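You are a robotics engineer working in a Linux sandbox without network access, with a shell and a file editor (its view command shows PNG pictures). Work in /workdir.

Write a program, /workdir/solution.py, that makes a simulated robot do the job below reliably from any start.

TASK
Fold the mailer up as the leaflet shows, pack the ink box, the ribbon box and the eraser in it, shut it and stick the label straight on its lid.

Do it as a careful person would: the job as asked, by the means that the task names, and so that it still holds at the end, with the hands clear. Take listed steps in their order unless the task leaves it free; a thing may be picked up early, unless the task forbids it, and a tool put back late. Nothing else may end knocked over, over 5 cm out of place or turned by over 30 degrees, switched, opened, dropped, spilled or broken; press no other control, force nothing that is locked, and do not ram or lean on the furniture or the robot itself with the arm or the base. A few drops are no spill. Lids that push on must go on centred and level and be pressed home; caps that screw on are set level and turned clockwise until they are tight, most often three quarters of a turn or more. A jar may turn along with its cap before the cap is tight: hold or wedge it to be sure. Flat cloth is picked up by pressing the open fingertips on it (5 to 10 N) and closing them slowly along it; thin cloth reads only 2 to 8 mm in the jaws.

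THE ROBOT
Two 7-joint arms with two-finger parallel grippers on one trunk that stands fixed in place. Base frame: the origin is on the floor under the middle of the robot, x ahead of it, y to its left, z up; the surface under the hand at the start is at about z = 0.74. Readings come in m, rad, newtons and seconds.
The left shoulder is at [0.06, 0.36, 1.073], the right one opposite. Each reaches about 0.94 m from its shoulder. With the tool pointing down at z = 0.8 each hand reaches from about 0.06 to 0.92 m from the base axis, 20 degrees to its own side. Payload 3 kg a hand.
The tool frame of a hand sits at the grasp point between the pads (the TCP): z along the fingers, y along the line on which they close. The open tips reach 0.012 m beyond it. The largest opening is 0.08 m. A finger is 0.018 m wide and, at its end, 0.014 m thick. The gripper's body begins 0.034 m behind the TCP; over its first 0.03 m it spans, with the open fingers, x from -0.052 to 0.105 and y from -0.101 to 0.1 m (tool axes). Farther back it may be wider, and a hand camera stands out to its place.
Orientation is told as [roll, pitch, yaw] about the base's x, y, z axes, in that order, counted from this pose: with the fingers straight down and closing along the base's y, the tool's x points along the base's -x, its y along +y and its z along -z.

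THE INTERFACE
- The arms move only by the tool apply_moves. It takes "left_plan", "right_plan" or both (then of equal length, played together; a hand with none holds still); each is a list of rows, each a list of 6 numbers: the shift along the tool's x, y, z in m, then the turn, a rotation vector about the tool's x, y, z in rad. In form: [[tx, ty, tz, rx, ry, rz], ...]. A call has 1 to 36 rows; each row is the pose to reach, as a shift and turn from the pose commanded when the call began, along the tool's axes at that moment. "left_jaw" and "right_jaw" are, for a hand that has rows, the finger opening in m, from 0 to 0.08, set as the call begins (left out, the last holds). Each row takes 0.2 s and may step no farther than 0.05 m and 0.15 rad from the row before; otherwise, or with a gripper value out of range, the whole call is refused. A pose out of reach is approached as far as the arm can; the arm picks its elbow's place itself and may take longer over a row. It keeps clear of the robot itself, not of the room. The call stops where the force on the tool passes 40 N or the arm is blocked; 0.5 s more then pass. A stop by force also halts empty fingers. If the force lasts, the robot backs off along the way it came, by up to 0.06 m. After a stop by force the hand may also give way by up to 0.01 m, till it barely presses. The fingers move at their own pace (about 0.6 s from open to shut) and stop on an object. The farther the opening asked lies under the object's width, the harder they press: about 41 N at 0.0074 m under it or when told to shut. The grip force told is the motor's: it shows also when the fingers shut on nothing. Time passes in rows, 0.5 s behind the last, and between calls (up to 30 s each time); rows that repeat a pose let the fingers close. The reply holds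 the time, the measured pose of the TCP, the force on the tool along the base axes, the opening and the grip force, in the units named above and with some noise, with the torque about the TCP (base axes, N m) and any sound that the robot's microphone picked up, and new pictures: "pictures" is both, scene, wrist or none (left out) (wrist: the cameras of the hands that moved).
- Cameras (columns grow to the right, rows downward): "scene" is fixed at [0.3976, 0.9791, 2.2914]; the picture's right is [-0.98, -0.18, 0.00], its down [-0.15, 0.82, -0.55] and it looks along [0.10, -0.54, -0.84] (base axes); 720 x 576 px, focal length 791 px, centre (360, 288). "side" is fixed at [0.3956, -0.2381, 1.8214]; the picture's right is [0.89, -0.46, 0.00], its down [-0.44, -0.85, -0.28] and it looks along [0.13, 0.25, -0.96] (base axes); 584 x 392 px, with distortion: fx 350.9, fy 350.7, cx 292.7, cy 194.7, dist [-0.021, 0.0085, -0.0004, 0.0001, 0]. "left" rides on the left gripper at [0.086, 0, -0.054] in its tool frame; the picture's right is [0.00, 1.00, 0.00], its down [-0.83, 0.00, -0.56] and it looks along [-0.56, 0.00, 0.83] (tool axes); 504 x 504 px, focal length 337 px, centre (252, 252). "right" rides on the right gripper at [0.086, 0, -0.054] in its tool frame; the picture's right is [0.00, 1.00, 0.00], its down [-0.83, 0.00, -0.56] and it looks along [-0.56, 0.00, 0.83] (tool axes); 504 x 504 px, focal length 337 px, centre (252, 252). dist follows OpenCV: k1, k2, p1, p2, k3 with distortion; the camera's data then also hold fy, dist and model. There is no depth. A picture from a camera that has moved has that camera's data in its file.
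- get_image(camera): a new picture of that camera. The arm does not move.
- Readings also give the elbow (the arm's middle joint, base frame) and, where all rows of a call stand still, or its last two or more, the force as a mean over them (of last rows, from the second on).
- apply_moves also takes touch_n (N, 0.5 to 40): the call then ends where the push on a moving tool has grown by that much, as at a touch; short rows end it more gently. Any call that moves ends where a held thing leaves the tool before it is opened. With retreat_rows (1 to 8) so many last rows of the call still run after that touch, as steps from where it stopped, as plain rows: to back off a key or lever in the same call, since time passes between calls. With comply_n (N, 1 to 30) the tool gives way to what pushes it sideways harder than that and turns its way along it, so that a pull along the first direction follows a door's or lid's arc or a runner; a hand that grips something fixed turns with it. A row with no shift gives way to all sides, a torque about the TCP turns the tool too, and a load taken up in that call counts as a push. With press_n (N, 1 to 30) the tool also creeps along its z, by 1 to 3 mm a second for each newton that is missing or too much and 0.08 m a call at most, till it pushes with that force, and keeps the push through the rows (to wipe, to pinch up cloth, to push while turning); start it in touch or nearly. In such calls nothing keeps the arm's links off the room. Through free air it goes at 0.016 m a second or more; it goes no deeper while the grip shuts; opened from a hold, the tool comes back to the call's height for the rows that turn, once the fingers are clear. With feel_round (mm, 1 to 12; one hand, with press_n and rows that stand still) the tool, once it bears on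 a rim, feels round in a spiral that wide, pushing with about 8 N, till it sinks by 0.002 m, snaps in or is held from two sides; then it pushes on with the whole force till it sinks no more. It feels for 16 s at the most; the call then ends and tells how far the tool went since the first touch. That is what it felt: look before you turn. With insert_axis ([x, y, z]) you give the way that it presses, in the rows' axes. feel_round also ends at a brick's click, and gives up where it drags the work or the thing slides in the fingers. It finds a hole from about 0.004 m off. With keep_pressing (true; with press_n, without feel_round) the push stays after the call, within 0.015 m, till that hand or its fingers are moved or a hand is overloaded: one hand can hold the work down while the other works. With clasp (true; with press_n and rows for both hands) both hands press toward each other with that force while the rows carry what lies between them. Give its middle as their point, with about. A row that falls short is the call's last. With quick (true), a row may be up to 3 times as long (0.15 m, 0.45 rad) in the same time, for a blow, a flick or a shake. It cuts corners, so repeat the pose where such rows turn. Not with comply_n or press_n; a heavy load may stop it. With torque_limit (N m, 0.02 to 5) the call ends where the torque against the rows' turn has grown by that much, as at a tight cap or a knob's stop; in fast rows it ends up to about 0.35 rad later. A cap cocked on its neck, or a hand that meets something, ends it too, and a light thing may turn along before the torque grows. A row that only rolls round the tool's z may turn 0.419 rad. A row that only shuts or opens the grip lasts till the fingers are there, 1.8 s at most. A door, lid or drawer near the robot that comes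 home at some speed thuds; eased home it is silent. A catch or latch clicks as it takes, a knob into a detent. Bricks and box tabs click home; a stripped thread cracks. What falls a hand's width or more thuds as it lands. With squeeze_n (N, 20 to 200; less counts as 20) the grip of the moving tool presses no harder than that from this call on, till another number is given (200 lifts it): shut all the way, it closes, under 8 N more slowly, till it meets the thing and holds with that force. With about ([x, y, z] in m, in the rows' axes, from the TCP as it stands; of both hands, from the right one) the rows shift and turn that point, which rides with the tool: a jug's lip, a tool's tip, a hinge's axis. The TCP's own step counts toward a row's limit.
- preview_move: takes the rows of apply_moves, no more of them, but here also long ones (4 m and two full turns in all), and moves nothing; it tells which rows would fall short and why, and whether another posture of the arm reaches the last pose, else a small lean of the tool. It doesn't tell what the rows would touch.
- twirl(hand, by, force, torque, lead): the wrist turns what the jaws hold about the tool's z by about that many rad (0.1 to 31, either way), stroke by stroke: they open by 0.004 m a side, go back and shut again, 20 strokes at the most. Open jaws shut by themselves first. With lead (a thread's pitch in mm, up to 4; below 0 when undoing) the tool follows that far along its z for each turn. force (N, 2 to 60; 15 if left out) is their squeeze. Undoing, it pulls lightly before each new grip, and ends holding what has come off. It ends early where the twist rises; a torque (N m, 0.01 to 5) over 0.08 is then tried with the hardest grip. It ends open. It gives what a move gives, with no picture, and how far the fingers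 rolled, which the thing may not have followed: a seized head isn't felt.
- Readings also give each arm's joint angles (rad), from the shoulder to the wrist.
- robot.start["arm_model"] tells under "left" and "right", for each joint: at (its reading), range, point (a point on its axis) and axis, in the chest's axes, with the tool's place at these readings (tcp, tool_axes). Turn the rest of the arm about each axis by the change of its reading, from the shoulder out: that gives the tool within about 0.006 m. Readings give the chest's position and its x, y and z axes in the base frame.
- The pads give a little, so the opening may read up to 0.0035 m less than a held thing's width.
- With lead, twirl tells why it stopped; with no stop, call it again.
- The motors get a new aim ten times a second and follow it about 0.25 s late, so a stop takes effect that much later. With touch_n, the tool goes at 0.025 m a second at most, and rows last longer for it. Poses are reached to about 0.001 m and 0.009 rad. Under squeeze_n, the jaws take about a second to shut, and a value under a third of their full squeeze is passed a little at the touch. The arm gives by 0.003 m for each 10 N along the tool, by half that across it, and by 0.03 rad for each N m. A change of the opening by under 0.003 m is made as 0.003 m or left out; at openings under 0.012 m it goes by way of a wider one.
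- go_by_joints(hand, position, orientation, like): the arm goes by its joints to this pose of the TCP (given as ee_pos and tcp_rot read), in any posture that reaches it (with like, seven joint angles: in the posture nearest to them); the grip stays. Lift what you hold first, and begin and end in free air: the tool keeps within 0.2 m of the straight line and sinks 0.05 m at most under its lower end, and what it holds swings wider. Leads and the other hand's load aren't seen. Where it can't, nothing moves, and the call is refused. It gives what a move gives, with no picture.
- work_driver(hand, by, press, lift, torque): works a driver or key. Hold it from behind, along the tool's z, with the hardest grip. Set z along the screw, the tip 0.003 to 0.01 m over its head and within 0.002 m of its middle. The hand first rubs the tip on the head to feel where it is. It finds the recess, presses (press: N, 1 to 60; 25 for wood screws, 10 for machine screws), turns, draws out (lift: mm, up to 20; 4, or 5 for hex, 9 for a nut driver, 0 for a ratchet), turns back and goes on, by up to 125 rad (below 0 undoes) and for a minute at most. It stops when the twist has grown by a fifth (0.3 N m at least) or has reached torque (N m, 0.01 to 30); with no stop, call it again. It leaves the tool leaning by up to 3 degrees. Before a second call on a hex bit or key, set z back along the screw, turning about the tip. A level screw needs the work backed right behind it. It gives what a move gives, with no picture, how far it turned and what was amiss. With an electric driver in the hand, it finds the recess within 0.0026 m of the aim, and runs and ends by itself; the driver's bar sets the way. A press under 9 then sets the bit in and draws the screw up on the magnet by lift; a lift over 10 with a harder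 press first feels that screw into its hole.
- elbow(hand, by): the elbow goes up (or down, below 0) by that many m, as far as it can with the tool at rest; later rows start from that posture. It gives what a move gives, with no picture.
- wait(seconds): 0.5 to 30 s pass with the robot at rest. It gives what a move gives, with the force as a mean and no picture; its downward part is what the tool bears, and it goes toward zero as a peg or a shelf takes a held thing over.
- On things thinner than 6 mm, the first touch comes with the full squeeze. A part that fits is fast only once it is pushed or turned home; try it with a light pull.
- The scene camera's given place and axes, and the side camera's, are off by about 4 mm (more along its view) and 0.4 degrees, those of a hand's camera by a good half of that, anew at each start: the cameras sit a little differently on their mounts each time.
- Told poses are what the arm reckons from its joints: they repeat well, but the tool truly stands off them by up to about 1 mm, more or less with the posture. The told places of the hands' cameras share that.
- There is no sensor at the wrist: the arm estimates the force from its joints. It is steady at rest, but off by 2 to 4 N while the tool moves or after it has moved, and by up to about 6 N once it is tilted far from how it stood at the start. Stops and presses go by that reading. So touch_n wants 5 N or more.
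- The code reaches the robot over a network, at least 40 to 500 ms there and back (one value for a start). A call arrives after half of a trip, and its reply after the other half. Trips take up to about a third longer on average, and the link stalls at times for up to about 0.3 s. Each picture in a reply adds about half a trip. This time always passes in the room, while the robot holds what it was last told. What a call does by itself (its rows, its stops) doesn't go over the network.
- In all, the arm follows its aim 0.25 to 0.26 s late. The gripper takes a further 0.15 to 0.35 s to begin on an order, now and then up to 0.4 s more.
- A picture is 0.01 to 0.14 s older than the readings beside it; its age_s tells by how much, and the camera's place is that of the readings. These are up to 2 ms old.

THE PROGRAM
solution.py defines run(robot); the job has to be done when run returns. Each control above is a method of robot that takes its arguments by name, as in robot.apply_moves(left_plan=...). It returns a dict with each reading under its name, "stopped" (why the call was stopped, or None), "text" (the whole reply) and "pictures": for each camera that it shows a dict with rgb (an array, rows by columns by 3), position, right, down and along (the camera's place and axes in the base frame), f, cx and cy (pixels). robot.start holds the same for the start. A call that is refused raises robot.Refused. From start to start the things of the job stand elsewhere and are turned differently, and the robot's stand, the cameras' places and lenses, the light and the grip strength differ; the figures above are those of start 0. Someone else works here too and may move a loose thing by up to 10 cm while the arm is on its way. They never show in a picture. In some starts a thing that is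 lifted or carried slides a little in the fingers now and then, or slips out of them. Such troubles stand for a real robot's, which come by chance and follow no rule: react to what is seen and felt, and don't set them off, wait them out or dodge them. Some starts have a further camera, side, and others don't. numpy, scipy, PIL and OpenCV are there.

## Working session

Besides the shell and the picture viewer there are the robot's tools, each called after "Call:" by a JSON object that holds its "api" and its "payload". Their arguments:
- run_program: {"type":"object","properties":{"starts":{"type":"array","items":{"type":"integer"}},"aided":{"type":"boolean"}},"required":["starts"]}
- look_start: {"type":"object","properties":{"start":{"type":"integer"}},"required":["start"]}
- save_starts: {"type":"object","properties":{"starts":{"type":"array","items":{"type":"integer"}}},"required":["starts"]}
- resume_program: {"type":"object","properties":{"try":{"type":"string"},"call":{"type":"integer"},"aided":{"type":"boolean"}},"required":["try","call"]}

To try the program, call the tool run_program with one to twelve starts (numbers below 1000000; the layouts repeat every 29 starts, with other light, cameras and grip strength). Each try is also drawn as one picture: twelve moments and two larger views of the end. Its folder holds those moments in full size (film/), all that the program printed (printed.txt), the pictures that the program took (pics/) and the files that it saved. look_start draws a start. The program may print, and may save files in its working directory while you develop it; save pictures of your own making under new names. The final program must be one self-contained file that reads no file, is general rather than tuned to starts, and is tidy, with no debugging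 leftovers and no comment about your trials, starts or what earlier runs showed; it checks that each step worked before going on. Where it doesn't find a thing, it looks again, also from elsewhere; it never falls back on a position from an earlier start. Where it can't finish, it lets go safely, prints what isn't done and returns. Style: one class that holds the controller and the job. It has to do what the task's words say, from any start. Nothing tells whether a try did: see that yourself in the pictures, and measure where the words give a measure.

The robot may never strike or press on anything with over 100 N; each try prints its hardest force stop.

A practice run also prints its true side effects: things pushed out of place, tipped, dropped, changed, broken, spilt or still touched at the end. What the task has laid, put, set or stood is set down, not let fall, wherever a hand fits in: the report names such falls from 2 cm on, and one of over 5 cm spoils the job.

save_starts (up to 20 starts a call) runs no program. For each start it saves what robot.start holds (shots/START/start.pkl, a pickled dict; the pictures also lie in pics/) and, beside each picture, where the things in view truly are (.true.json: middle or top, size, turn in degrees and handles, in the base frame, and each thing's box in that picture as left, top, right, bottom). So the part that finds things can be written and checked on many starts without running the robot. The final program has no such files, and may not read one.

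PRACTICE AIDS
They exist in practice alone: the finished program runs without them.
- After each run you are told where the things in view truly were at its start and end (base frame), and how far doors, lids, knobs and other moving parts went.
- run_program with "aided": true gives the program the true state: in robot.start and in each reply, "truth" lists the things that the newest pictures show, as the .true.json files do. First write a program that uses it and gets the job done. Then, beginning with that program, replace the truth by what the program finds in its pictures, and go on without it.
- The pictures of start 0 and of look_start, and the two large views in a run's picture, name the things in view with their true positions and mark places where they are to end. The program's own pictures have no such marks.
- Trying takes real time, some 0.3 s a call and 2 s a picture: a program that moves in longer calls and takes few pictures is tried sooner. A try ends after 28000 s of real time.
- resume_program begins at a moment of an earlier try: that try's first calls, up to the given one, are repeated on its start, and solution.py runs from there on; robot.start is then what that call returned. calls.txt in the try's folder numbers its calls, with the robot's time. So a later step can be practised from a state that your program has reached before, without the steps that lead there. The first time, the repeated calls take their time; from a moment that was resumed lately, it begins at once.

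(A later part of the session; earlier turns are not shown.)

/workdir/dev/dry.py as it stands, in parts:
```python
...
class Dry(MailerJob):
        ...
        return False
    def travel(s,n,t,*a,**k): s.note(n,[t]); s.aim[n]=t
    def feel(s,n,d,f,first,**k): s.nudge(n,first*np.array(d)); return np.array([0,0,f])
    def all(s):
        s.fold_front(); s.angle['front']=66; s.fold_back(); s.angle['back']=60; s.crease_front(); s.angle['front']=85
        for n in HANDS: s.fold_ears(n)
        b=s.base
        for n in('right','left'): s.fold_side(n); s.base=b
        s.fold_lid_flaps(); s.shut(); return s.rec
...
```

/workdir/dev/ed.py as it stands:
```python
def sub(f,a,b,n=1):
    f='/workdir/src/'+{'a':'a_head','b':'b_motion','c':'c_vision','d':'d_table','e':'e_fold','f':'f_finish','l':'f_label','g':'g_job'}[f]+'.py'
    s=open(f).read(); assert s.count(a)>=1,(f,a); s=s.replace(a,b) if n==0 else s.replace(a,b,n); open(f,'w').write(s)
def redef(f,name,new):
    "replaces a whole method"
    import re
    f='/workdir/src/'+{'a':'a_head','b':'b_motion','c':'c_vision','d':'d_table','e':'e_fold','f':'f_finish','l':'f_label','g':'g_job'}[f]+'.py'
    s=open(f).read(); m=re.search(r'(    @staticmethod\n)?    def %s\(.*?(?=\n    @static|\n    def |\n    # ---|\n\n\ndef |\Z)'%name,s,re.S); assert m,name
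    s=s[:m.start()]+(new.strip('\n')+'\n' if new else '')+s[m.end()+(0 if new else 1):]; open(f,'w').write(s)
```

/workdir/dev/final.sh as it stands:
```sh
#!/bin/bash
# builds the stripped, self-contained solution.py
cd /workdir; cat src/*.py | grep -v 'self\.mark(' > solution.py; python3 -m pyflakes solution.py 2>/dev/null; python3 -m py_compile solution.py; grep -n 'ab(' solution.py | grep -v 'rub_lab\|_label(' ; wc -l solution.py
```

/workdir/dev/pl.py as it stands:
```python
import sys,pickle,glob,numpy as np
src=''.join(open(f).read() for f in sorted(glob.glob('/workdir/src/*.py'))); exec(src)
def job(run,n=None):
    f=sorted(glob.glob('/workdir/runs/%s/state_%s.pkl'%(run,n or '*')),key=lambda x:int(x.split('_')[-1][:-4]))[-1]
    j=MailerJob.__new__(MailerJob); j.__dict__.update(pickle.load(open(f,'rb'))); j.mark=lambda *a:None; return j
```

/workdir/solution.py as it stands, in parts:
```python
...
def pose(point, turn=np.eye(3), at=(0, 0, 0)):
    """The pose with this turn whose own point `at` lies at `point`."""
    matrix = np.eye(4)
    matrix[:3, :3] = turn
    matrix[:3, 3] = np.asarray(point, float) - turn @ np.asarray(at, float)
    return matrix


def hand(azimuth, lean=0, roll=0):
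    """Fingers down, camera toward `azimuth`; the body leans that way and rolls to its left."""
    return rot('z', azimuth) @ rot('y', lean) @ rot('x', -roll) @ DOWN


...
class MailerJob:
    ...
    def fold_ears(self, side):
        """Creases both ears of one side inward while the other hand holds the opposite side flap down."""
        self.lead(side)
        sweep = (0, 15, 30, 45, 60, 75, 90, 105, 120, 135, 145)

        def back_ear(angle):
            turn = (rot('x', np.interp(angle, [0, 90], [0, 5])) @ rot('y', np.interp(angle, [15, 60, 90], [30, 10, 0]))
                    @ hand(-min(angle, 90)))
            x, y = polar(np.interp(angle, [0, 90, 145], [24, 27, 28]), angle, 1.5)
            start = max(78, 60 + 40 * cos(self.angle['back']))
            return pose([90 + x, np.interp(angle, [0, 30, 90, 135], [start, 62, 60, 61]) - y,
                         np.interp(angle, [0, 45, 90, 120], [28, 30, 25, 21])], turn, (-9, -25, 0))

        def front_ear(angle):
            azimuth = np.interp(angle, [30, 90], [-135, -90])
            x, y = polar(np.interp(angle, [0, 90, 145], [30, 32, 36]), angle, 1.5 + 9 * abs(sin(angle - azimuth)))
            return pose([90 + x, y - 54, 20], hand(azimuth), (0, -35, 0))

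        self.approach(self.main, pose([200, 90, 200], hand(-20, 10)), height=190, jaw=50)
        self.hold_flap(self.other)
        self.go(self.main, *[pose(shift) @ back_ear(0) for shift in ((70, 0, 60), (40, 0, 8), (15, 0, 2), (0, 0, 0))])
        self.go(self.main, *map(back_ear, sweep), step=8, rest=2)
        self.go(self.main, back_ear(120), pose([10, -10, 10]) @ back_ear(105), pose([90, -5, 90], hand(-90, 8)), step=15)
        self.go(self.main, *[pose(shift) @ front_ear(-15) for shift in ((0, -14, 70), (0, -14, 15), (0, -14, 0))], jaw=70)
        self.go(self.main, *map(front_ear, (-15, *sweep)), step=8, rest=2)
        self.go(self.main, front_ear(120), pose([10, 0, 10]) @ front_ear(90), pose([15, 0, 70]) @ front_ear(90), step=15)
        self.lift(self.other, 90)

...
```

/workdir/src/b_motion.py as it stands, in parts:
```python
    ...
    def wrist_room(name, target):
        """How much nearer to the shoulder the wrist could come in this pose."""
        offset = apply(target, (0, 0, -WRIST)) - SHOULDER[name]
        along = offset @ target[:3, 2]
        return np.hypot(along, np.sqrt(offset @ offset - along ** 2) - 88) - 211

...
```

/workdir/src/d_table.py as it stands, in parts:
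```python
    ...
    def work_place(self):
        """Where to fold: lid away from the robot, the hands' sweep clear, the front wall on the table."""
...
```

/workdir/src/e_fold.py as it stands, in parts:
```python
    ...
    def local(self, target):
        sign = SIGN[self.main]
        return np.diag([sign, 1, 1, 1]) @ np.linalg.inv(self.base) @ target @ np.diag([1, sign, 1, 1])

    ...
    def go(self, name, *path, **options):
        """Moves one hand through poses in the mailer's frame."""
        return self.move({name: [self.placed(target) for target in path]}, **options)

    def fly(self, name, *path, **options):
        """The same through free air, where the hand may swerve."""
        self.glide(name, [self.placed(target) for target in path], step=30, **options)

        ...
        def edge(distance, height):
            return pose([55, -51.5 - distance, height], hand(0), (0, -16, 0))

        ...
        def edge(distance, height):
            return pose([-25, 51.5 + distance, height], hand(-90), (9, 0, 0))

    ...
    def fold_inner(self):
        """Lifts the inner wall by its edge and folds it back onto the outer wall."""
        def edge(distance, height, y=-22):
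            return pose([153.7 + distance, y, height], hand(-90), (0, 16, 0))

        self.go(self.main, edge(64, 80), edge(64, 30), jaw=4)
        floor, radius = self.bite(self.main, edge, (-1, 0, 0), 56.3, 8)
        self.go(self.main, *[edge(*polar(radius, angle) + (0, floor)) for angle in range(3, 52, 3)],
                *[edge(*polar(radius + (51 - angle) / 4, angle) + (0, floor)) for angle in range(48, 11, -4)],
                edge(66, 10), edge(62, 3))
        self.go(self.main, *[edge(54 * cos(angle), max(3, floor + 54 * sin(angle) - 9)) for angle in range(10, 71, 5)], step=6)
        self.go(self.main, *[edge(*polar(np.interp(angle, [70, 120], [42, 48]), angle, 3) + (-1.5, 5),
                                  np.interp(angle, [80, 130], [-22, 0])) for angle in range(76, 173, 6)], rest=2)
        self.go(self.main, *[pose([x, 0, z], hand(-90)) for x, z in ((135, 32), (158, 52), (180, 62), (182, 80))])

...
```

```bash
cd /workdir/dev; sed -i 's/def travel(s,n,t,\*a,\*\*k): s.note(n,\[t\]); s.aim\[n\]=t/def travel(s,n,t,*a,**k): t=s.roomy(n,t); s.aim[n]=t/' dry.py; cat > /tmp/e.py <<'E'
from ed import *
sub('e',"self.go(self.main, edge(64, 80), edge(64, 30), jaw=4)","self.fly(self.main, edge(64, 80), edge(64, 30), jaw=4)")
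E
PYTHONPATH=. python3 /tmp/e.py; python3 dry.py; cat ../src/f_label.py
```

```text
                       355,80  376,150   365,30    372,0  415,170  365,-40  400,100  440,135
fold_front R               55      126       27       18      162        7       94      144
fold_back L                22      -11       67       95       10      125       39       49
crease_front L             40        9       85      113       32      141       59       71
fold_ears L                 3      -16       38       58       13       73       29       49
pinch_front L              24        6       65       89       27      113       47       64
fly R                      45      106       27       20      148        9       93      146
steady_back L              28       11       65       89       38      113       52       71
fly L                       8        8        8       20       15       32       22       48
fold_inner L               -4        7       19       36       43       48       34       69
fold_lid_flaps R           61      129       30       15      169      -14      105      158
fold_tuck R                63      131       34       19      171      -10      108      161
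    # ---------------------------------------------------------------- the label
    # Its frame has the origin in its middle and y along its length, toward the feeder's roll.

    def label_contrast(self, views, place, depth):
        """How much brighter the label's rim is than its surroundings, were it in this place."""
        sides = [(normal, along * np.array([normal[1], normal[0], 0])) for normal in np.r_[np.eye(3)[:2], -np.eye(3)[:2]]
                 for along in np.linspace(-0.9, 0.9, 16)]
        lines = apply(place, [[(normal + along) * (30, 40, 0) + offset * depth * normal for offset in (-1, -0.5, 0.5, 1)]
                              for normal, along in sides])
        steps = []
        for view in views:
            pixels = self.project(view, lines)
            light = self.sample(view['light'], pixels) / view['level']
            steps.append(light @ (0.5, 0.5, -0.5, -0.5) * self.sample(view['clear'], pixels).all(1))
        return np.mean(steps)

    def fit_label(self, views, place):
        """The label's frame near `place` and in its plane, or None if there is no label."""
        for depth in (12, 6, 3, 1.5):
            place = climb(lambda guess: self.label_contrast(views, guess, depth), place, (depth / 3, depth / 8))
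        self.mark('label contrast %.2f' % self.label_contrast(views, place, 3))
        return place if self.label_contrast(views, place, 3) > 0.3 else None

    def spot_label(self, views):
        """Where something looks most like the white label between the dark cheeks of a feeder that faces the robot."""
        pixels = [self.project(view, GRID + (0, 0, FEEDER)) for view in views]
        seen = sum(self.sample(view['clear'], at) for view, at in zip(views, pixels))
        shade = sum(self.sample(np.clip(2 * np.log(view['light'] / view['level']), -1, 1) * view['clear'], at)
                    for view, at in zip(views, pixels))
        shade = (shade / np.maximum(seen, 1)).astype(np.float32)
        best, found, middle = -np.inf, None, 22
        for yaw in range(-160, -19, 7):
            template = np.zeros((2 * middle + 1,) * 2)
            for weight, across, along in ((1, (-26, 26), (-36, 36)), (0.4, (-28, 28), (54, 76)), (-0.4, (-30, 30), (-56, -47)),
                                          (-0.5, (36, 43), (-5, 45)), (-0.5, (-43, -36), (-5, 45))):
                part = np.zeros_like(template)
                self.paint(part, self.cells(apply(flat(*GRID[middle, middle, :2], yaw), corners(across, along, [0]))))
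                template += weight * part / part.sum()
            score = cv2.filter2D(shade, -1, template, borderType=cv2.BORDER_CONSTANT)
            if score.max() > best:
                best, found = score.max(), raised(flat(*GRID.reshape(-1, 3)[score.argmax(), :2], yaw), FEEDER)
        self.mark('label spot %.2f' % best)
        return found

    def find_label(self):
        """Finds the label on its feeder from close by; looks over the table again if it isn't there."""
        for shift in (None, 0, -90, 90):
            if shift is not None:
                self.label = self.spot_label(self.overview(shift))
            self.withdraw('left')
            self.travel('right', self.viewpoint(self.label[:3, 3], hand(180, -20), 250), height=200, jaw=80)
            found = self.fit_label(self.look(['right']), self.label)
            if found is not None:
                self.label = found
                return
        raise RuntimeError('the label was not found')

    def peel_path(self, azimuth, lean, slant):
        """Poses down to the label's free end, under it, up to where the jaws shut on it, and away with it."""
        turn, rise = rot('x', slant) @ hand(azimuth, lean), 4 * abs(sin(lean)) - FEEDER
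        path = [self.label @ pose([0, y, z + rise], turn) for y, z in
                ((-20, 125), (-38, 85), (-38, 60), (-27, 60), (-24, 64), (-23, 69), (-27, 76), (-34, 95), (-34, 150), (-15, 200))]
        return [pose(AIR, path[0][:3, :3]), *path]

    def holding(self, y, z, extra=0):
        """The right hand's pose that has the pinched end of the label at this place over the lid."""
        slant = 40 - 10 * abs(self.grip[0, 2]) + extra
        return pose([20, y, z], rot('x', slant - 90), (0, self.grip[1, 3], 0)) @ self.grip

    def choose_grip(self):
        """The first way to hold the label in which the arm can both peel it and lay it, if possible with some reserve."""
        for extra in (4, 0):
            for azimuth, lean in self.label_grips:
                self.travel('right', pose(AIR, hand(azimuth - 90)), height=230, jaw=24)
                self.grip = pose([0, -29 - 3 * abs(sin(lean)), 0], rot('x', 90) @ hand(azimuth, lean))
                paths = [self.peel_path(azimuth, lean, 28 + extra),
                         [self.base @ self.holding(y, z, extra) for y, z in ((-20, 175), (-28, 70), (-70, 110), (-70, 200))]]
                if not any('short by' in self.robot.preview_move(right_plan=self.rows('right', path))['text'] for path in paths):
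                    self.label_grips.sort(key=lambda other: other == (azimuth, lean))
                    self.mark('grip %d %d %d' % (azimuth, lean, extra))
                    return azimuth, lean
        raise RuntimeError('the label is out of reach')

    def peel_label(self):
        """Slips the slanted jaws over the label's free end, pinches it and peels it off upward."""
        self.find_label()
        path = self.peel_path(*self.choose_grip(), 28)
        self.move({'right': path[:2]}, turn=5)
        self.settle({'right': path[2]})
        self.move({'right': path[3:7]}, step=5, rest=2)
        self.move({'right': [path[6]]}, jaw=0, rest=5)
        self.mark('pinched')
        self.move({'right': path[7:10]}, step=6, rest=0)
        self.move({'right': path[10:]}, step=15)
        self.mark('peeled')

    def label_held(self):
        """Brings the right hand over the lid, where the left camera sees whether and how it holds the label."""
        if self.jaw.get('right') != 0:
            return False
        self.lead('right')
        self.straighten('right', pose(AIR, hand(self.label_grips[-1][0] - 90)))
        self.go('right', self.holding(-20, 175), turn=5)
        self.settle({'right': self.placed(self.holding(-10, 140))})
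        self.approach('left', self.viewpoint((20, 10, 115), hand(90, 10), 250), height=230, jaw=80)
        held = self.fit_label(self.look(['left']), self.aim['right'] @ np.linalg.inv(self.grip))
        if held is not None:
            self.grip = np.linalg.inv(held) @ self.aim['right']
            self.mark('held %s %.1f' % (self.grip[:2, 3].round(1), heading(self.grip)))
        return held is not None

    def lay_label(self):
        """Sets the label's far edge on the lid, lays the rest down and lets go while the left hand holds it on."""
        def tips(angle, slack):
            return self.holding(*polar(40 - self.grip[1, 3] - slack, 180 - angle) + (40, 59.5))

        low = 11 + 3 * abs(self.grip[0, 2])
        self.go('left', pose([20, 75, 130], hand(90, 35)), jaw=20)
        self.go('right', raised(tips(52, 0), 8), tips(52, 0), tips(44, 0.3), tips(36, 0.7), tips(26, 1.2), tips(17, 1.8), tips(low, 2.3),
                step=4, rest=2)
        self.mark('laid')
        self.go('left', pose([20, 50, 85], hand(90, 35)), pose([20, 27, 70], hand(90, 35)), step=15, rest=2)
        self.hold_down('left', 9)
        self.nudge('right', (0, 0, 2), jaw=6, rest=4)
        self.go('right', *[pose([0, *shift]) @ self.local(self.aim['right']) for shift in ((-6, 5), (-14, 9), (-24, 13), (-42, 35))], step=6)
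        self.mark('released')
        self.lift('left', 60)

    def rub_label(self):
        """Dabs the label on from the lid's hinge toward its front, which also presses the lid home."""
        self.lead('left')

        def finger(y, z):
            return pose([-20, y, z], hand(-90))

        self.withdraw('right')
        self.approach('left', finger(12, 68), jaw=0)
        self.hold_down('left', 10)
        depth = self.local(self.aim['left'])[2, 3]
        self.go('left', finger(12, 70), step=4)
        for y in range(28, -34, -12):
            pressed = finger(y, depth + (y - 12) / 18)
            self.go('left', finger(y, 70), *[raised(pressed, rise) for rise in (11, 8, 7, 6, 5, 4, 3, 1.5, 0)], rest=2)
            self.go('left', finger(y, 60), finger(y, 64), finger(y, 70))

    def labelled(self):
        """Whether the lid is shut and the label lies straight on it."""
        if self.inspect({'lid': 90}) > 10:
            return False
        self.withdraw('right')
        self.travel('left', self.base @ self.viewpoint((20, 0, 60), hand(180, -20), 250), jaw=80)
        found = self.fit_label(self.look(['left']), self.base @ pose([20, 0, 59.5]))
        if found is None:
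            return False
        found = np.linalg.inv(self.base) @ found
        self.mark('label at %s %.1f' % (found[:2, 3].round(1), heading(found)))
        return abs(heading(found)) < 5 and (abs(found[:2, 3]) < (50, 10)).all()
```

```bash
cd /workdir; cat src/c_vision.py
```

```text
    # ---------------------------------------------------------------- seeing

    def camera(self, view):
        """The calibrated pose of the camera that took the picture."""
        return view['told'] @ self.mount[view['hand']]

    def project(self, view, points):
        local = apply(np.linalg.inv(self.camera(view)), points)
        return view['f'] * local[..., :2] / np.maximum(local[..., 2:], 1) + (view['cx'], view['cy']) - PIXEL

    @staticmethod
    def sample(image, pixels, outside=0):
        pixels = pixels.astype(np.float32)
        return cv2.remap(image, pixels[..., 0], pixels[..., 1], cv2.INTER_LINEAR, borderValue=outside)

    @staticmethod
    def paint(image, pixels, value=1):
        """Fills the convex hull of the pixels."""
        cv2.fillConvexPoly(image, cv2.convexHull(np.round(16 * pixels.clip(-4000, 4000)).astype(np.int32)), value, shift=4)

    def hand_parts(self, name):
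        """The corners of boxes that enclose the hand."""
        half = 500 * self.reading[name + '_opening']
        boxes = [[(-12, 12), (sign * (half - 2), sign * (half + depth)), span]
                 for sign in (-1, 1) for depth, span in ((18, (-20, 2)), (30, (-50, -18)))]
        boxes += [[(-30, 30), (-105, 105), (-115, -44)], [(-55, 108), (-22, 22), (-105, -50)],
                  [(-55, 55), (-55, 55), (-280, -115)]]
        return [apply(self.measured(name), corners(*box)) for box in boxes]

    def develop(self, name, picture):
        """A picture with its camera, its colours relative to the table's, and where no hand hides the view."""
        axes = np.array([picture['right'], picture['down'], picture['along']]).T
        view = {'hand': name, 'told': pose(1000 * np.array(picture['position']), Rotation.from_matrix(axes).as_matrix()),
                'f': picture['f'], 'cx': picture['cx'], 'cy': picture['cy']}
        hidden = np.zeros(picture['rgb'].shape[:2], np.uint8)
        ahead = np.linalg.inv(view['told'])
        for owner in HANDS:
            for part in self.hand_parts(owner)[:4 if owner == name else None]:
                if apply(ahead, part)[:, 2].min() > 5:
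                    self.paint(hidden, self.project(view, part))
        view['clear'] = 1 - cv2.dilate(hidden, np.ones((9, 9), np.uint8))
        rgb = cv2.GaussianBlur(picture['rgb'].astype(np.float32), (0, 0), 0.7) + 2
        if name not in self.grey:
            pixels = self.project(view, GRID[(abs(GRID[..., 0] - 550) < 150) & (abs(GRID[..., 1]) < 500)][None])
            colours = self.sample(rgb, pixels)[self.sample(view['clear'], pixels) > 0]
            shares = colours / colours.sum(1, keepdims=True)
            grey = np.full(3, 1 / 3)
            for width in (0.07, 0.04, 0.02, 0.02):
                grey = np.median(shares[np.linalg.norm(shares - grey, axis=1) < width], axis=0)
            self.grey[name] = 3 * grey
        rgb /= self.grey[name].astype(np.float32)
        view['light'] = rgb.mean(2)
        view['level'] = np.median(view['light'])
        red, green, blue = np.moveaxis(rgb / view['light'][..., None], 2, 0)
        view['tint'] = np.dstack([(red - blue) / 2, (red + blue) / 2 - green])
        view['card'] = self.cardness(view)
        return view

    def look(self, names=HANDS):
        """Fresh views from these hands."""
        self.reading = self.robot.apply_moves(**{name + '_plan': [[0.0] * 6] for name in names}, pictures='wrist')
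        return [self.develop(name, self.reading['pictures'][name]) for name in names]

    def cardness(self, view):
        """From 0 to 1: how much each pixel has the card's colour."""
        brown = self.brown[view['hand']]
        share = view['tint'] @ brown / (brown @ brown)
        aside = np.linalg.norm(view['tint'] - share[..., None] * brown, axis=2)
        return (np.clip((share - 0.3) / 0.4, 0, 1) * (aside < 0.1) * (share < 1.9)).astype(np.float32)

    @staticmethod
    def panel_frames(base, angle):
        frames = {'base': base}
        for name in HINGES:
            parent, (x, y), hinge, _ = PANELS[name]
            point = (x * hinge, y * hinge, CARD / 2)
            frames[name] = frames[parent] @ pose(point, spin(np.radians(angle[name]) * np.array([y, -x, 0])), point)
        return frames

    @staticmethod
    def panel_corners(frames, name, height):
        outline = PANELS[name][3]
        return apply(frames[name], np.c_[outline, np.full(len(outline), height)])

    def silhouette(self, view, frames):
        mask = np.zeros_like(view['clear'])
        for name in frames:
            self.paint(mask, self.project(view, np.r_[self.panel_corners(frames, name, 0),
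                                                      self.panel_corners(frames, name, CARD)]))
        return mask

    def outline_errors(self, view, frames, window):
        """Points on the model's outline, their panels, how far the card's edge is seen outside them (px),
        and how they move in that direction (px per mm)."""
        points, normals, owners = [], [], []
        for name in frames:
            outline = self.panel_corners(frames, name, CARD / 2)
            pixels = self.project(view, outline)
            edges = np.roll(pixels, -1, 0) - pixels
            lengths = np.linalg.norm(edges, axis=1) + 1e-9
            outward = edges[:, ::-1] * [1, -1] / lengths[:, None]
            outward *= np.sign(((pixels - pixels.mean(0)) * outward).sum())
            for a, b, normal, length in zip(outline, np.roll(outline, -1, 0), outward, lengths):
                count = int(min(length, np.linalg.norm(b - a)) / 4)
                points.append(a + (np.arange(count)[:, None] + 0.5) / max(count, 1) * (b - a))
                normals += [normal] * count
                owners += [name] * count
        points, normals, owners = np.concatenate(points), np.array(normals), np.array(owners)
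        pixels = self.project(view, points)
        slopes = np.stack([((self.project(view, points + 0.01 * step) - pixels) * normals).sum(1) * 100
                           for step in np.eye(3)], 1)
        thickness = abs((slopes * [frames[name][:3, 2] for name in owners]).sum(1)) * CARD / 2
        offsets = np.arange(-window, window) + 0.5
        lines = pixels[:, None] + (thickness[:, None] + offsets)[..., None] * normals[:, None]
        expected = self.sample(self.silhouette(view, frames), lines)
        keep = ((expected == (offsets < 0)) | (abs(offsets) < 2)).all(1) & self.sample(view['clear'], lines).all(1)
        errors = self.sample(view['card'], lines).sum(1) - window
        return points[keep], owners[keep], errors[keep], slopes[keep]

    def fit(self, views, loose=(), calibrate=False, windows=(16, 16, 10, 10, 6, 6, 4, 4, 4)):
        """Fits the mailer's place, the `loose` hinges and, if asked, the cameras' mounts to the card's outline.
        Returns the share of the outline that agrees."""
        loose = list(loose)
        spreads = np.array([30, 30, 0.2] + [0.3] * len(loose) + ([3] * 3 + [0.005] * 3) * 2 * calibrate)
        carried = {name: [name] for name in PANELS}
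        for name in HINGES[::-1]:
            carried[PANELS[name][0]] += carried[name]
        total = np.zeros(len(spreads))
        if calibrate:
            total[-12:] = np.ravel([[mount[:3, 3], Rotation.from_matrix(mount[:3, :3]).as_rotvec()] for mount in self.mount.values()])
        for window in windows:
            frames = self.panel_frames(self.base, self.angle)
            blocks, errors = [], []
            for view in views:
                points, owners, error, slopes = self.outline_errors(view, frames, window)
                block = np.zeros((len(points), len(spreads)))
                block[:, :2] = slopes[:, :2]
                block[:, 2] = np.cross(points - self.base[:3, 3], slopes)[:, 2]
                for column, name in enumerate(loose, 3):
                    _, (x, y), hinge, _ = PANELS[name]
                    arms = points - apply(frames[name], (x * hinge, y * hinge, CARD / 2))
                    block[:, column] = (np.cross(arms, slopes) @ frames[name][:3, :3] @ (y, -x, 0)
                                        * np.isin(owners, carried[name]))
                if calibrate:
                    camera, first = self.camera(view), 3 + len(loose) + 6 * HANDS.index(view['hand'])
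                    block[:, first:first + 3] = -slopes @ camera[:3, :3]
                    block[:, first + 3:first + 6] = -np.cross(points - camera[:3, 3], slopes) @ camera[:3, :3]
                blocks.append(block)
                errors.append(error)
            block, errors = np.concatenate(blocks), np.concatenate(errors)
            weights = 0.2 / (1 + (errors / (0.3 * window)) ** 2) ** (2 if window < 10 else 0.5)
            change = np.linalg.solve(block.T * weights @ block + np.diag(spreads ** -2.0),
                                     block.T @ (weights * errors) - total / spreads ** 2)
            total += change
            self.base = pose(self.base[:3, 3] + [*change[:2], 0], spin([0, 0, change[2]]) @ self.base[:3, :3])
            for name, step in zip(loose, change[3:]):
                self.angle[name] += np.degrees(step)
            for name, step in zip(HANDS, change[3 + len(loose):].reshape(-1, 6)):
                self.mount[name] = self.mount[name] @ pose(step[:3], spin(step[3:]))
        return np.mean(abs(errors) < 2) if len(errors) > 30 else 0.0

    def overlap(self, views, place, angle):
        """How well the model covers the card in the views, were it in this place and these hinges changed."""
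        frames = self.panel_frames(place, {**self.angle, **angle})
        return sum((2 * view['card'][self.silhouette(view, frames) & view['clear'] > 0] - 1).sum() for view in views)

    def find_item(self, views, item):
        """The item's frame, from the outline of its colour in the view that shows it best, or None."""
        length, width, height = ITEMS[item]
        block = corners((-length / 2, length / 2), (-width / 2, width / 2), (0, height))
        directions = np.array([cos(np.arange(0, 360, 10)), sin(np.arange(0, 360, 10))])
        best, found = 0.45, None
        for view in views:
            warm, pink = np.moveaxis(view['tint'], 2, 0)
            colour = {'ink box': warm < -0.07, 'ribbon box': (warm > 0.15) & (pink < -0.12),
                      'eraser': (warm > 0.03) & (pink > 0.09)}[item]
            colour = cv2.morphologyEx((colour & (view['light'] > 30)) * view['clear'], cv2.MORPH_OPEN, np.ones((3, 3), np.uint8))
            pale = (view['light'] > 1.45 * view['level']) & (view['card'] < 0.5)
            mask = cv2.morphologyEx((colour | pale) & view['clear'], cv2.MORPH_OPEN, np.ones((3, 3), np.uint8))
            count, labels = cv2.connectedComponents(cv2.morphologyEx(mask, cv2.MORPH_CLOSE, np.ones((5, 5), np.uint8)))
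            votes = np.bincount(labels[colour > 0], minlength=count)[1:]
            for label in [1 + index for index in np.argsort(-votes)[:3] if votes[index] > 80]:
                pixels = np.argwhere(labels == label)[:, ::-1]
                centre = self.ground(view, pixels.mean(0), height)
                if not 100 < centre[0] < 1000 or abs(centre[1]) > 700:
                    continue
                reach = pixels @ directions
                trusted = self.sample(view['clear'], (pixels[reach.argmax(0)] + 3 * directions.T)[None])[0]

                def errors(guess):
                    shown = self.project(view, apply(flat(*guess[:3]), block))
                    return np.r_[((shown @ directions).max(0) - reach.max(0) + guess[3]) * (0.05 + trusted), guess[3]]

                place = flat(*min((least_squares(errors, [*centre[:2], yaw, 0], loss='soft_l1') for yaw in (0, 60, 120)),
                                  key=lambda result: result.cost).x[:3])
                model, seen = np.zeros_like(mask), np.zeros_like(mask)
                self.paint(model, self.project(view, apply(place, block)))
                self.paint(seen, pixels)
                score = (model & seen).sum() / (model | seen).sum() * trusted.mean()
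                if score > best:
                    best, found = score, place
        return found

    def ground(self, view, pixel, height):
        """Where the pixel's ray meets the level `height` above the table."""
        camera = self.camera(view)
        ray = camera[:3, :3] @ [*(pixel + PIXEL - (view['cx'], view['cy'])), view['f']]
        return camera[:3, 3] + ray * (TABLE + height - camera[2, 3]) / ray[2]
```

```bash
cd /workdir/dev; cat > n4.py <<'E'
from dry import *
class D2(Dry):
    def note(s,n,P,tag=''):
        r=[s.wrist_room(n,p) for p in P]
        if min(r)<5:
            fr=[(f.name,f.lineno) for f in traceback.extract_stack() if f.filename=='<string>']
            print(fr[0],n,'%.0f'%min(r),s.local(P[int(np.argmin(r))])[:3,3].round(), src.split('\n')[fr[0][1]-1].strip()[:110])
for p in((376,150),(360,80),(370,-20)):
    print(p); D2(*p).all()
E
python3 n4.py; grep -h "inspect" ../runs/117_start{34,63,55,59}/marks.txt | head -0; python3 - <<'E'
from pl import *
import glob
for r in sorted(glob.glob('/workdir/runs/117_*')):
    r=r.split('/')[-1]; fs=sorted(int(f.split('_')[-1][:-4]) for f in glob.glob(f'/workdir/runs/{r}/state_*.pkl'))
    for n in fs:
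        j=job(r,n)
        if j.angle['front']>30: print(r,j.base[:2,3].round(),j.work_place(),j.edge); break
E
```

```text
(376, 150)
('fold_back', 1066) left -11 [-36. -92.  71.] self.go(self.other, *arc, step=15, rest=2)
('fold_back', 1067) left -7 [-36. -83.  87.] self.go(self.other, *arc[::-2], finger(*polar(174, 70)), finger(*polar(174, 60)), finger(120, 230))
('fold_ears', 1114) left -16 [ 92. -60.  90.] self.go(self.main, *[pose(shift) @ front_ear(-15) for shift in ((0, -14, 70), (0, -14, 15), (0, -14, 0))], jaw
(360, 80)
('fold_side', 1226) left 1 [211. -22.  40.] self.fold_inner()
(370, -20)
('fold_lid_flaps', 1407) right 1 [130. -70. 110.] self.go('right', leave[1], pose([130, -70, 110], hand(0, 8)))
117_start34 [373. 145.] [370. 140. -90.] 245.0
117_start48 [483.  18.] [480.  20. -90.] 340.0
117_start49 [485.  73.] [485.  80. -90.] 345.0
117_start50 [454.  19.] [450.  20. -90.] 295.0
117_start52 [460. 150.] [450. 150. -90.] 295.0
117_start54 [478.  20.] [470.  20. -90.] 295.0
117_start55 [412. 170.] [410. 170. -90.] 245.0
117_start57 [464.  75.] [460.  70. -90.] 295.0
117_start58 [487.  50.] [485.  45. -90.] 345.0
117_start59 [379.  54.] [370.  60. -90.] 195.0
117_start63 [378. 144.] [375. 145. -90.] 250.0
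117_start84 [412. 174.] [410. 170. -90.] 245.0
```

```bash
cd /workdir/dev; cat > /tmp/e.py <<'E'
from ed import *
sub('e',"self.go(self.main, *[pose(shift) @ front_ear(-15) for shift in ((0, -14, 70), (0, -14, 15), (0, -14, 0))], jaw=70)","self.fly(self.main, *[pose([0, -14, rise]) @ front_ear(-15) for rise in (70, 15, 0)], jaw=70)")
sub('f',"self.go('right', leave[1], pose([130, -70, 110], hand(0, 8)))","self.fly('right', leave[1], pose([130, -70, 110], hand(0, 8)))")
E
PYTHONPATH=. python3 /tmp/e.py; python3 n4.py; ./final.sh; cd ..; awk 'length>130' solution.py | wc -l; awk 'length>120' solution.py | wc -l; grep -n "#" solution.py | cut -c1-150
```

```text
(376, 150)
('fold_back', 1066) left -11 [-36. -92.  71.] self.go(self.other, *arc, step=15, rest=2)
('fold_back', 1067) left -7 [-36. -83.  87.] self.go(self.other, *arc[::-2], finger(*polar(174, 70)), finger(*polar(174, 60)), finger(120, 230))
(360, 80)
('fold_side', 1226) left 1 [211. -22.  40.] self.fold_inner()
(370, -20)
1679 solution.py
12
54
27:# name: parent, direction away from the hinge, the hinge's place in that direction, outline when flat
51:# item: its place (x, y) in the tray, and the roll and height of the fingertips that lay it there
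58:# What the hands sweep while they fold, in the mailer's frame: near the table, and lower than an item.
164:    # ---------------------------------------------------------------- moving
335:    # ---------------------------------------------------------------- seeing
544:    # ---------------------------------------------------------------- the table
758:    # ---------------------------------------------------------------- the items
875:    # ---------------------------------------------------------------- working on the mailer
876:    # The steps are written for the right hand as the main one; they are mirrored when the left hand leads.
1250:    # ---------------------------------------------------------------- packing and shutting
1446:    # ---------------------------------------------------------------- the label
1447:    # Its frame has the origin in its middle and y along its length, toward the feeder's roll.
1595:    # ---------------------------------------------------------------- the job
```

Call:
{"api": "run_program", "payload": {"starts": [100,101,102,103,104,105,106,107,108,109,110,111]}}

```text
start 100: the program ran to its end; ended at 1147 s after 561 calls; force stops 0; side effects: none; picture: runs/119_start100/film.png
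truly, at the start (base frame, m): mailer middle [0.443, 0.005, 0.741], turned -114.0 degrees; ink box middle [0.408, 0.339, 0.749], turned -128.0 degrees; mailer inside top [0.447, 0.003, 0.743], turned -114.0 degrees; ribbon box middle [0.634, 0.24, 0.748], turned 126.0 degrees; eraser middle [0.56, -0.211, 0.748], turned 24.0 degrees; label middle [0.553, -0.317, 0.799], turned -121.0 degrees; mailer right lid wing middle [0.547, -0.153, 0.741], turned to 0.0 degrees (shut 90.0, open 0.0); mailer right back ear middle [0.469, -0.13, 0.741], turned to 0.0 degrees (shut 90.0, open 0.0); mailer left inner wall middle [0.518, 0.174, 0.741], turned to -0.0 degrees (shut 90.0, open 0.0); mailer right outer wall middle [0.394, -0.106, 0.741], turned to -0.0 degrees (shut 90.0, open 0.0); mailer right wall top middle [0.381, -0.136, 0.741], turned to -0.0 degrees (shut 90.0, open 0.0); label feeder middle [0.585, -0.336, 0.775], turned -121.0 degrees; mailer lid middle [0.588, -0.059, 0.741], turned to -0.0 degrees (shut 90.0, open 0.0); mailer right inner wall middle [0.368, -0.164, 0.741], turned to -0.0 degrees (shut 90.0, open 0.0); mailer back wall middle [0.516, -0.028, 0.741], turned to -0.0 degrees (shut 90.0, open 0.0); mailer left wall top middle [0.506, 0.146, 0.741], turned to -0.0 degrees (shut 90.0, open 0.0)
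truly, at the end (base frame, m): mailer middle [0.456, 0.049, 0.741], turned -86.0 degrees; ink box middle [0.458, 0.09, 0.752], turned -174.0 degrees; mailer inside top [0.46, 0.05, 0.743], turned -86.0 degrees; ribbon box middle [0.461, 0.007, 0.751], turned -176.0 degrees; eraser middle [0.463, 0.046, 0.751], turned 4.0 degrees; label middle [0.459, 0.029, 0.798], turned -85.0 degrees; label feeder middle [0.585, -0.336, 0.775], turned -121.0 degrees; mailer left wall top middle [0.449, 0.139, 0.799], turned to 87.2 degrees (shut 90.0, open 0.0); mailer left outer wall middle [0.448, 0.143, 0.77], turned to 89.5 degrees (shut 90.0, open 0.0); mailer left back ear middle [0.477, 0.142, 0.768], turned to 89.4 degrees (shut 90.0, open 0.0); mailer left inner wall middle [0.449, 0.136, 0.771], turned to 92.1 degrees (shut 90.0, open 0.0); mailer left lid wing middle [0.451, 0.127, 0.776], turned to 103.2 degrees (shut 90.0, open 0.0); mailer left front ear middle [0.419, 0.137, 0.769], turned to 89.4 degrees (shut 90.0, open 0.0); mailer right wall top middle [0.462, -0.041, 0.799], turned to 87.1 degrees (shut 90.0, open 0.0); mailer right outer wall middle [0.463, -0.044, 0.77], turned to 89.5 degrees (shut 90.0, open 0.0); mailer right front ear middle [0.433, -0.043, 0.769], turned to 89.4 degrees (shut 90.0, open 0.0)
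truly, parts that move: mailer right lid wing turns from 90 (shut) to 0 (open) degrees: 0 at the start, -0.6 to 172 on the way, 92.8 at the end; mailer right back ear turns from 90 (shut) to 0 (open) degrees: 0 at the start, 0 to 146.9 on the way, 89.4 at the end; mailer left inner wall turns from 90 (shut) to 0 (open) degrees: -0 at the start, -0 to 154.6 on the way, 92.1 at the end; mailer right outer wall turns from 90 (shut) to 0 (open) degrees: -0 at the start, -0.1 to 90.5 on the way, 89.5 at the end; mailer right wall top turns from 90 (shut) to 0 (open) degrees: -0 at the start, -0.5 to 90.2 on the way, 87.1 at the end; mailer lid turns from 90 (shut) to 0 (open) degrees: -0 at the start, -58 to 91.5 on the way, 91.5 at the end; mailer right inner wall turns from 90 (shut) to 0 (open) degrees: -0 at the start, -0.1 to 154.5 on the way, 92.1 at the end; mailer back wall turns from 90 (shut) to 0 (open) degrees: -0 at the start, -0 to 91.2 on the way, 91.2 at the end
done

start 101: the program ran to its end; ended at 1309 s after 568 calls; force stops 0; side effects: none; picture: runs/119_start101/film.png
truly, at the start (base frame, m): mailer middle [0.488, 0.113, 0.741], turned 155.0 degrees; ink box middle [0.525, 0.386, 0.749], turned -8.0 degrees; mailer inside top [0.486, 0.109, 0.743], turned 155.0 degrees; ribbon box middle [0.374, 0.342, 0.748], turned 57.0 degrees; eraser middle [0.431, -0.217, 0.748], turned 18.0 degrees; label middle [0.549, -0.191, 0.799], turned -124.0 degrees; mailer front wall middle [0.521, 0.185, 0.741], turned to 0.0 degrees (shut 90.0, open 0.0); mailer right front ear middle [0.419, 0.232, 0.741], turned to -0.0 degrees (shut 90.0, open 0.0); label feeder middle [0.58, -0.212, 0.775], turned -124.0 degrees; mailer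 left lid wing middle [0.513, -0.074, 0.741], turned to 0.0 degrees (shut 90.0, open 0.0); mailer left front ear middle [0.623, 0.137, 0.741], turned to -0.0 degrees (shut 90.0, open 0.0); mailer right outer wall middle [0.377, 0.165, 0.741], turned to -0.0 degrees (shut 90.0, open 0.0); mailer left back ear middle [0.556, -0.006, 0.741], turned to 0.0 degrees (shut 90.0, open 0.0); mailer right wall top middle [0.348, 0.178, 0.741], turned to -0.0 degrees (shut 90.0, open 0.0); mailer right inner wall middle [0.32, 0.191, 0.741], turned to -0.0 degrees (shut 90.0, open 0.0); mailer left inner wall middle [0.655, 0.035, 0.741], turned to -0.0 degrees (shut 90.0, open 0.0)
truly, at the end (base frame, m): mailer middle [0.466, 0.156, 0.741], turned -86.0 degrees; ink box middle [0.465, 0.198, 0.752], turned 4.0 degrees; mailer inside top [0.47, 0.156, 0.743], turned -86.0 degrees; ribbon box middle [0.468, 0.114, 0.751], turned 2.0 degrees; eraser middle [0.474, 0.153, 0.751], turned 4.0 degrees; label middle [0.468, 0.136, 0.798], turned -86.0 degrees; label feeder middle [0.58, -0.212, 0.775], turned -124.0 degrees; mailer left wall top middle [0.459, 0.246, 0.799], turned to 88.0 degrees (shut 90.0, open 0.0); mailer left outer wall middle [0.459, 0.249, 0.77], turned to 89.5 degrees (shut 90.0, open 0.0); mailer left back ear middle [0.487, 0.248, 0.768], turned to 89.4 degrees (shut 90.0, open 0.0); mailer left inner wall middle [0.459, 0.242, 0.771], turned to 91.3 degrees (shut 90.0, open 0.0); mailer left front ear middle [0.43, 0.243, 0.769], turned to 89.4 degrees (shut 90.0, open 0.0); mailer left lid wing middle [0.461, 0.233, 0.776], turned to 103.2 degrees (shut 90.0, open 0.0)
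truly, parts that move: mailer front wall turns from 90 (shut) to 0 (open) degrees: 0 at the start, 0 to 151.7 on the way, 89.3 at the end; mailer right front ear turns from 90 (shut) to 0 (open) degrees: -0 at the start, -37.5 to 146.1 on the way, 89.4 at the end; mailer left lid wing turns from 90 (shut) to 0 (open) degrees: 0 at the start, 0 to 172 on the way, 103.2 at the end; mailer left front ear turns from 90 (shut) to 0 (open) degrees: -0 at the start, -37.5 to 146.5 on the way, 89.4 at the end; mailer right outer wall turns from 90 (shut) to 0 (open) degrees: -0 at the start, -0 to 90.5 on the way, 89.5 at the end; mailer left back ear turns from 90 (shut) to 0 (open) degrees: 0 at the start, 0 to 149.5 on the way, 89.4 at the end; mailer right wall top turns from 90 (shut) to 0 (open) degrees: -0 at the start, -1.5 to 89.7 on the way, 87.1 at the end; mailer right inner wall turns from 90 (shut) to 0 (open) degrees: -0 at the start, -0.1 to 154.5 on the way, 92.2 at the end
done

start 102: the program ran to its end; ended at 1311 s after 641 calls; force stops 1, the hardest at 40 N; side effects: none; picture: runs/119_start102/film.png
truly, at the start (base frame, m): mailer middle [0.635, -0.078, 0.741], turned -13.0 degrees; ink box middle [0.465, 0.262, 0.749], turned 158.0 degrees; mailer inside top [0.636, -0.074, 0.743], turned -13.0 degrees; ribbon box middle [0.469, 0.087, 0.748], turned -119.0 degrees; eraser middle [0.552, -0.285, 0.748], turned 77.0 degrees; label middle [0.681, -0.296, 0.799], turned -111.0 degrees; mailer left lid wing middle [0.57, 0.1, 0.741], turned to 0.0 degrees (shut 90.0, open 0.0); mailer tuck flap middle [0.687, 0.15, 0.741], turned to -0.0 degrees (shut 90.0, open 0.0); mailer lid middle [0.67, 0.077, 0.741], turned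 to -0.0 degrees (shut 90.0, open 0.0); mailer left back ear middle [0.543, 0.024, 0.741], turned to 0.0 degrees (shut 90.0, open 0.0); label feeder middle [0.716, -0.309, 0.775], turned -111.0 degrees; mailer front wall middle [0.617, -0.155, 0.741], turned to 0.0 degrees (shut 90.0, open 0.0); mailer back wall middle [0.653, 0.001, 0.741], turned to -0.0 degrees (shut 90.0, open 0.0); mailer left front ear middle [0.507, -0.129, 0.741], turned to -0.0 degrees (shut 90.0, open 0.0); mailer right front ear middle [0.726, -0.179, 0.741], turned to -0.0 degrees (shut 90.0, open 0.0); mailer right lid wing middle [0.77, 0.054, 0.741], turned to 0.0 degrees (shut 90.0, open 0.0)
truly, at the end (base frame, m): mailer middle [0.505, 0.038, 0.741], turned -86.0 degrees; ink box middle [0.505, 0.078, 0.752], turned -176.0 degrees; mailer inside top [0.509, 0.038, 0.743], turned -86.0 degrees; ribbon box middle [0.51, -0.005, 0.751], turned 3.0 degrees; label middle [0.506, 0.018, 0.798], turned -87.0 degrees; label feeder middle [0.715, -0.309, 0.775], turned -111.0 degrees; mailer left wall top middle [0.499, 0.128, 0.799], turned to 87.3 degrees (shut 90.0, open 0.0); mailer left outer wall middle [0.499, 0.131, 0.77], turned to 89.5 degrees (shut 90.0, open 0.0); mailer left front ear middle [0.47, 0.126, 0.769], turned to 89.4 degrees (shut 90.0, open 0.0); mailer left inner wall middle [0.5, 0.124, 0.771], turned to 91.9 degrees (shut 90.0, open 0.0); mailer left back ear middle [0.528, 0.129, 0.768], turned to 89.4 degrees (shut 90.0, open 0.0); mailer left lid wing middle [0.501, 0.115, 0.776], turned to 103.3 degrees (shut 90.0, open 0.0); mailer right wall top middle [0.511, -0.052, 0.799], turned to 86.9 degrees (shut 90.0, open 0.0); mailer right outer wall middle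 [0.511, -0.056, 0.77], turned to 89.5 degrees (shut 90.0, open 0.0); mailer right inner wall middle [0.511, -0.049, 0.771], turned to 92.3 degrees (shut 90.0, open 0.0); mailer right lid wing middle [0.511, -0.044, 0.775], turned to 91.6 degrees (shut 90.0, open 0.0)
truly, parts that move: mailer left lid wing turns from 90 (shut) to 0 (open) degrees: 0 at the start, 0 to 172 on the way, 103.3 at the end; mailer tuck flap turns from 90 (shut) to 0 (open) degrees: -0 at the start, -2.5 to 113.5 on the way, 88 at the end; mailer lid turns from 90 (shut) to 0 (open) degrees: -0 at the start, -57.6 to 91.5 on the way, 91.5 at the end; mailer left back ear turns from 90 (shut) to 0 (open) degrees: 0 at the start, -0.6 to 148 on the way, 89.4 at the end; mailer front wall turns from 90 (shut) to 0 (open) degrees: 0 at the start, 0 to 152.9 on the way, 89.3 at the end; mailer back wall turns from 90 (shut) to 0 (open) degrees: -0 at the start, -0 to 91.3 on the way, 91.2 at the end; mailer left front ear turns from 90 (shut) to 0 (open) degrees: -0 at the start, -42 to 146.1 on the way, 89.4 at the end; mailer right front ear turns from 90 (shut) to 0 (open) degrees: -0 at the start, -42 to 146.9 on the way, 89.4 at the end
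trouble: the eraser was not caught
done

start 103: the program ran to its end; ended at 1258 s after 527 calls; force stops 0; side effects: none; picture: runs/119_start103/film.png
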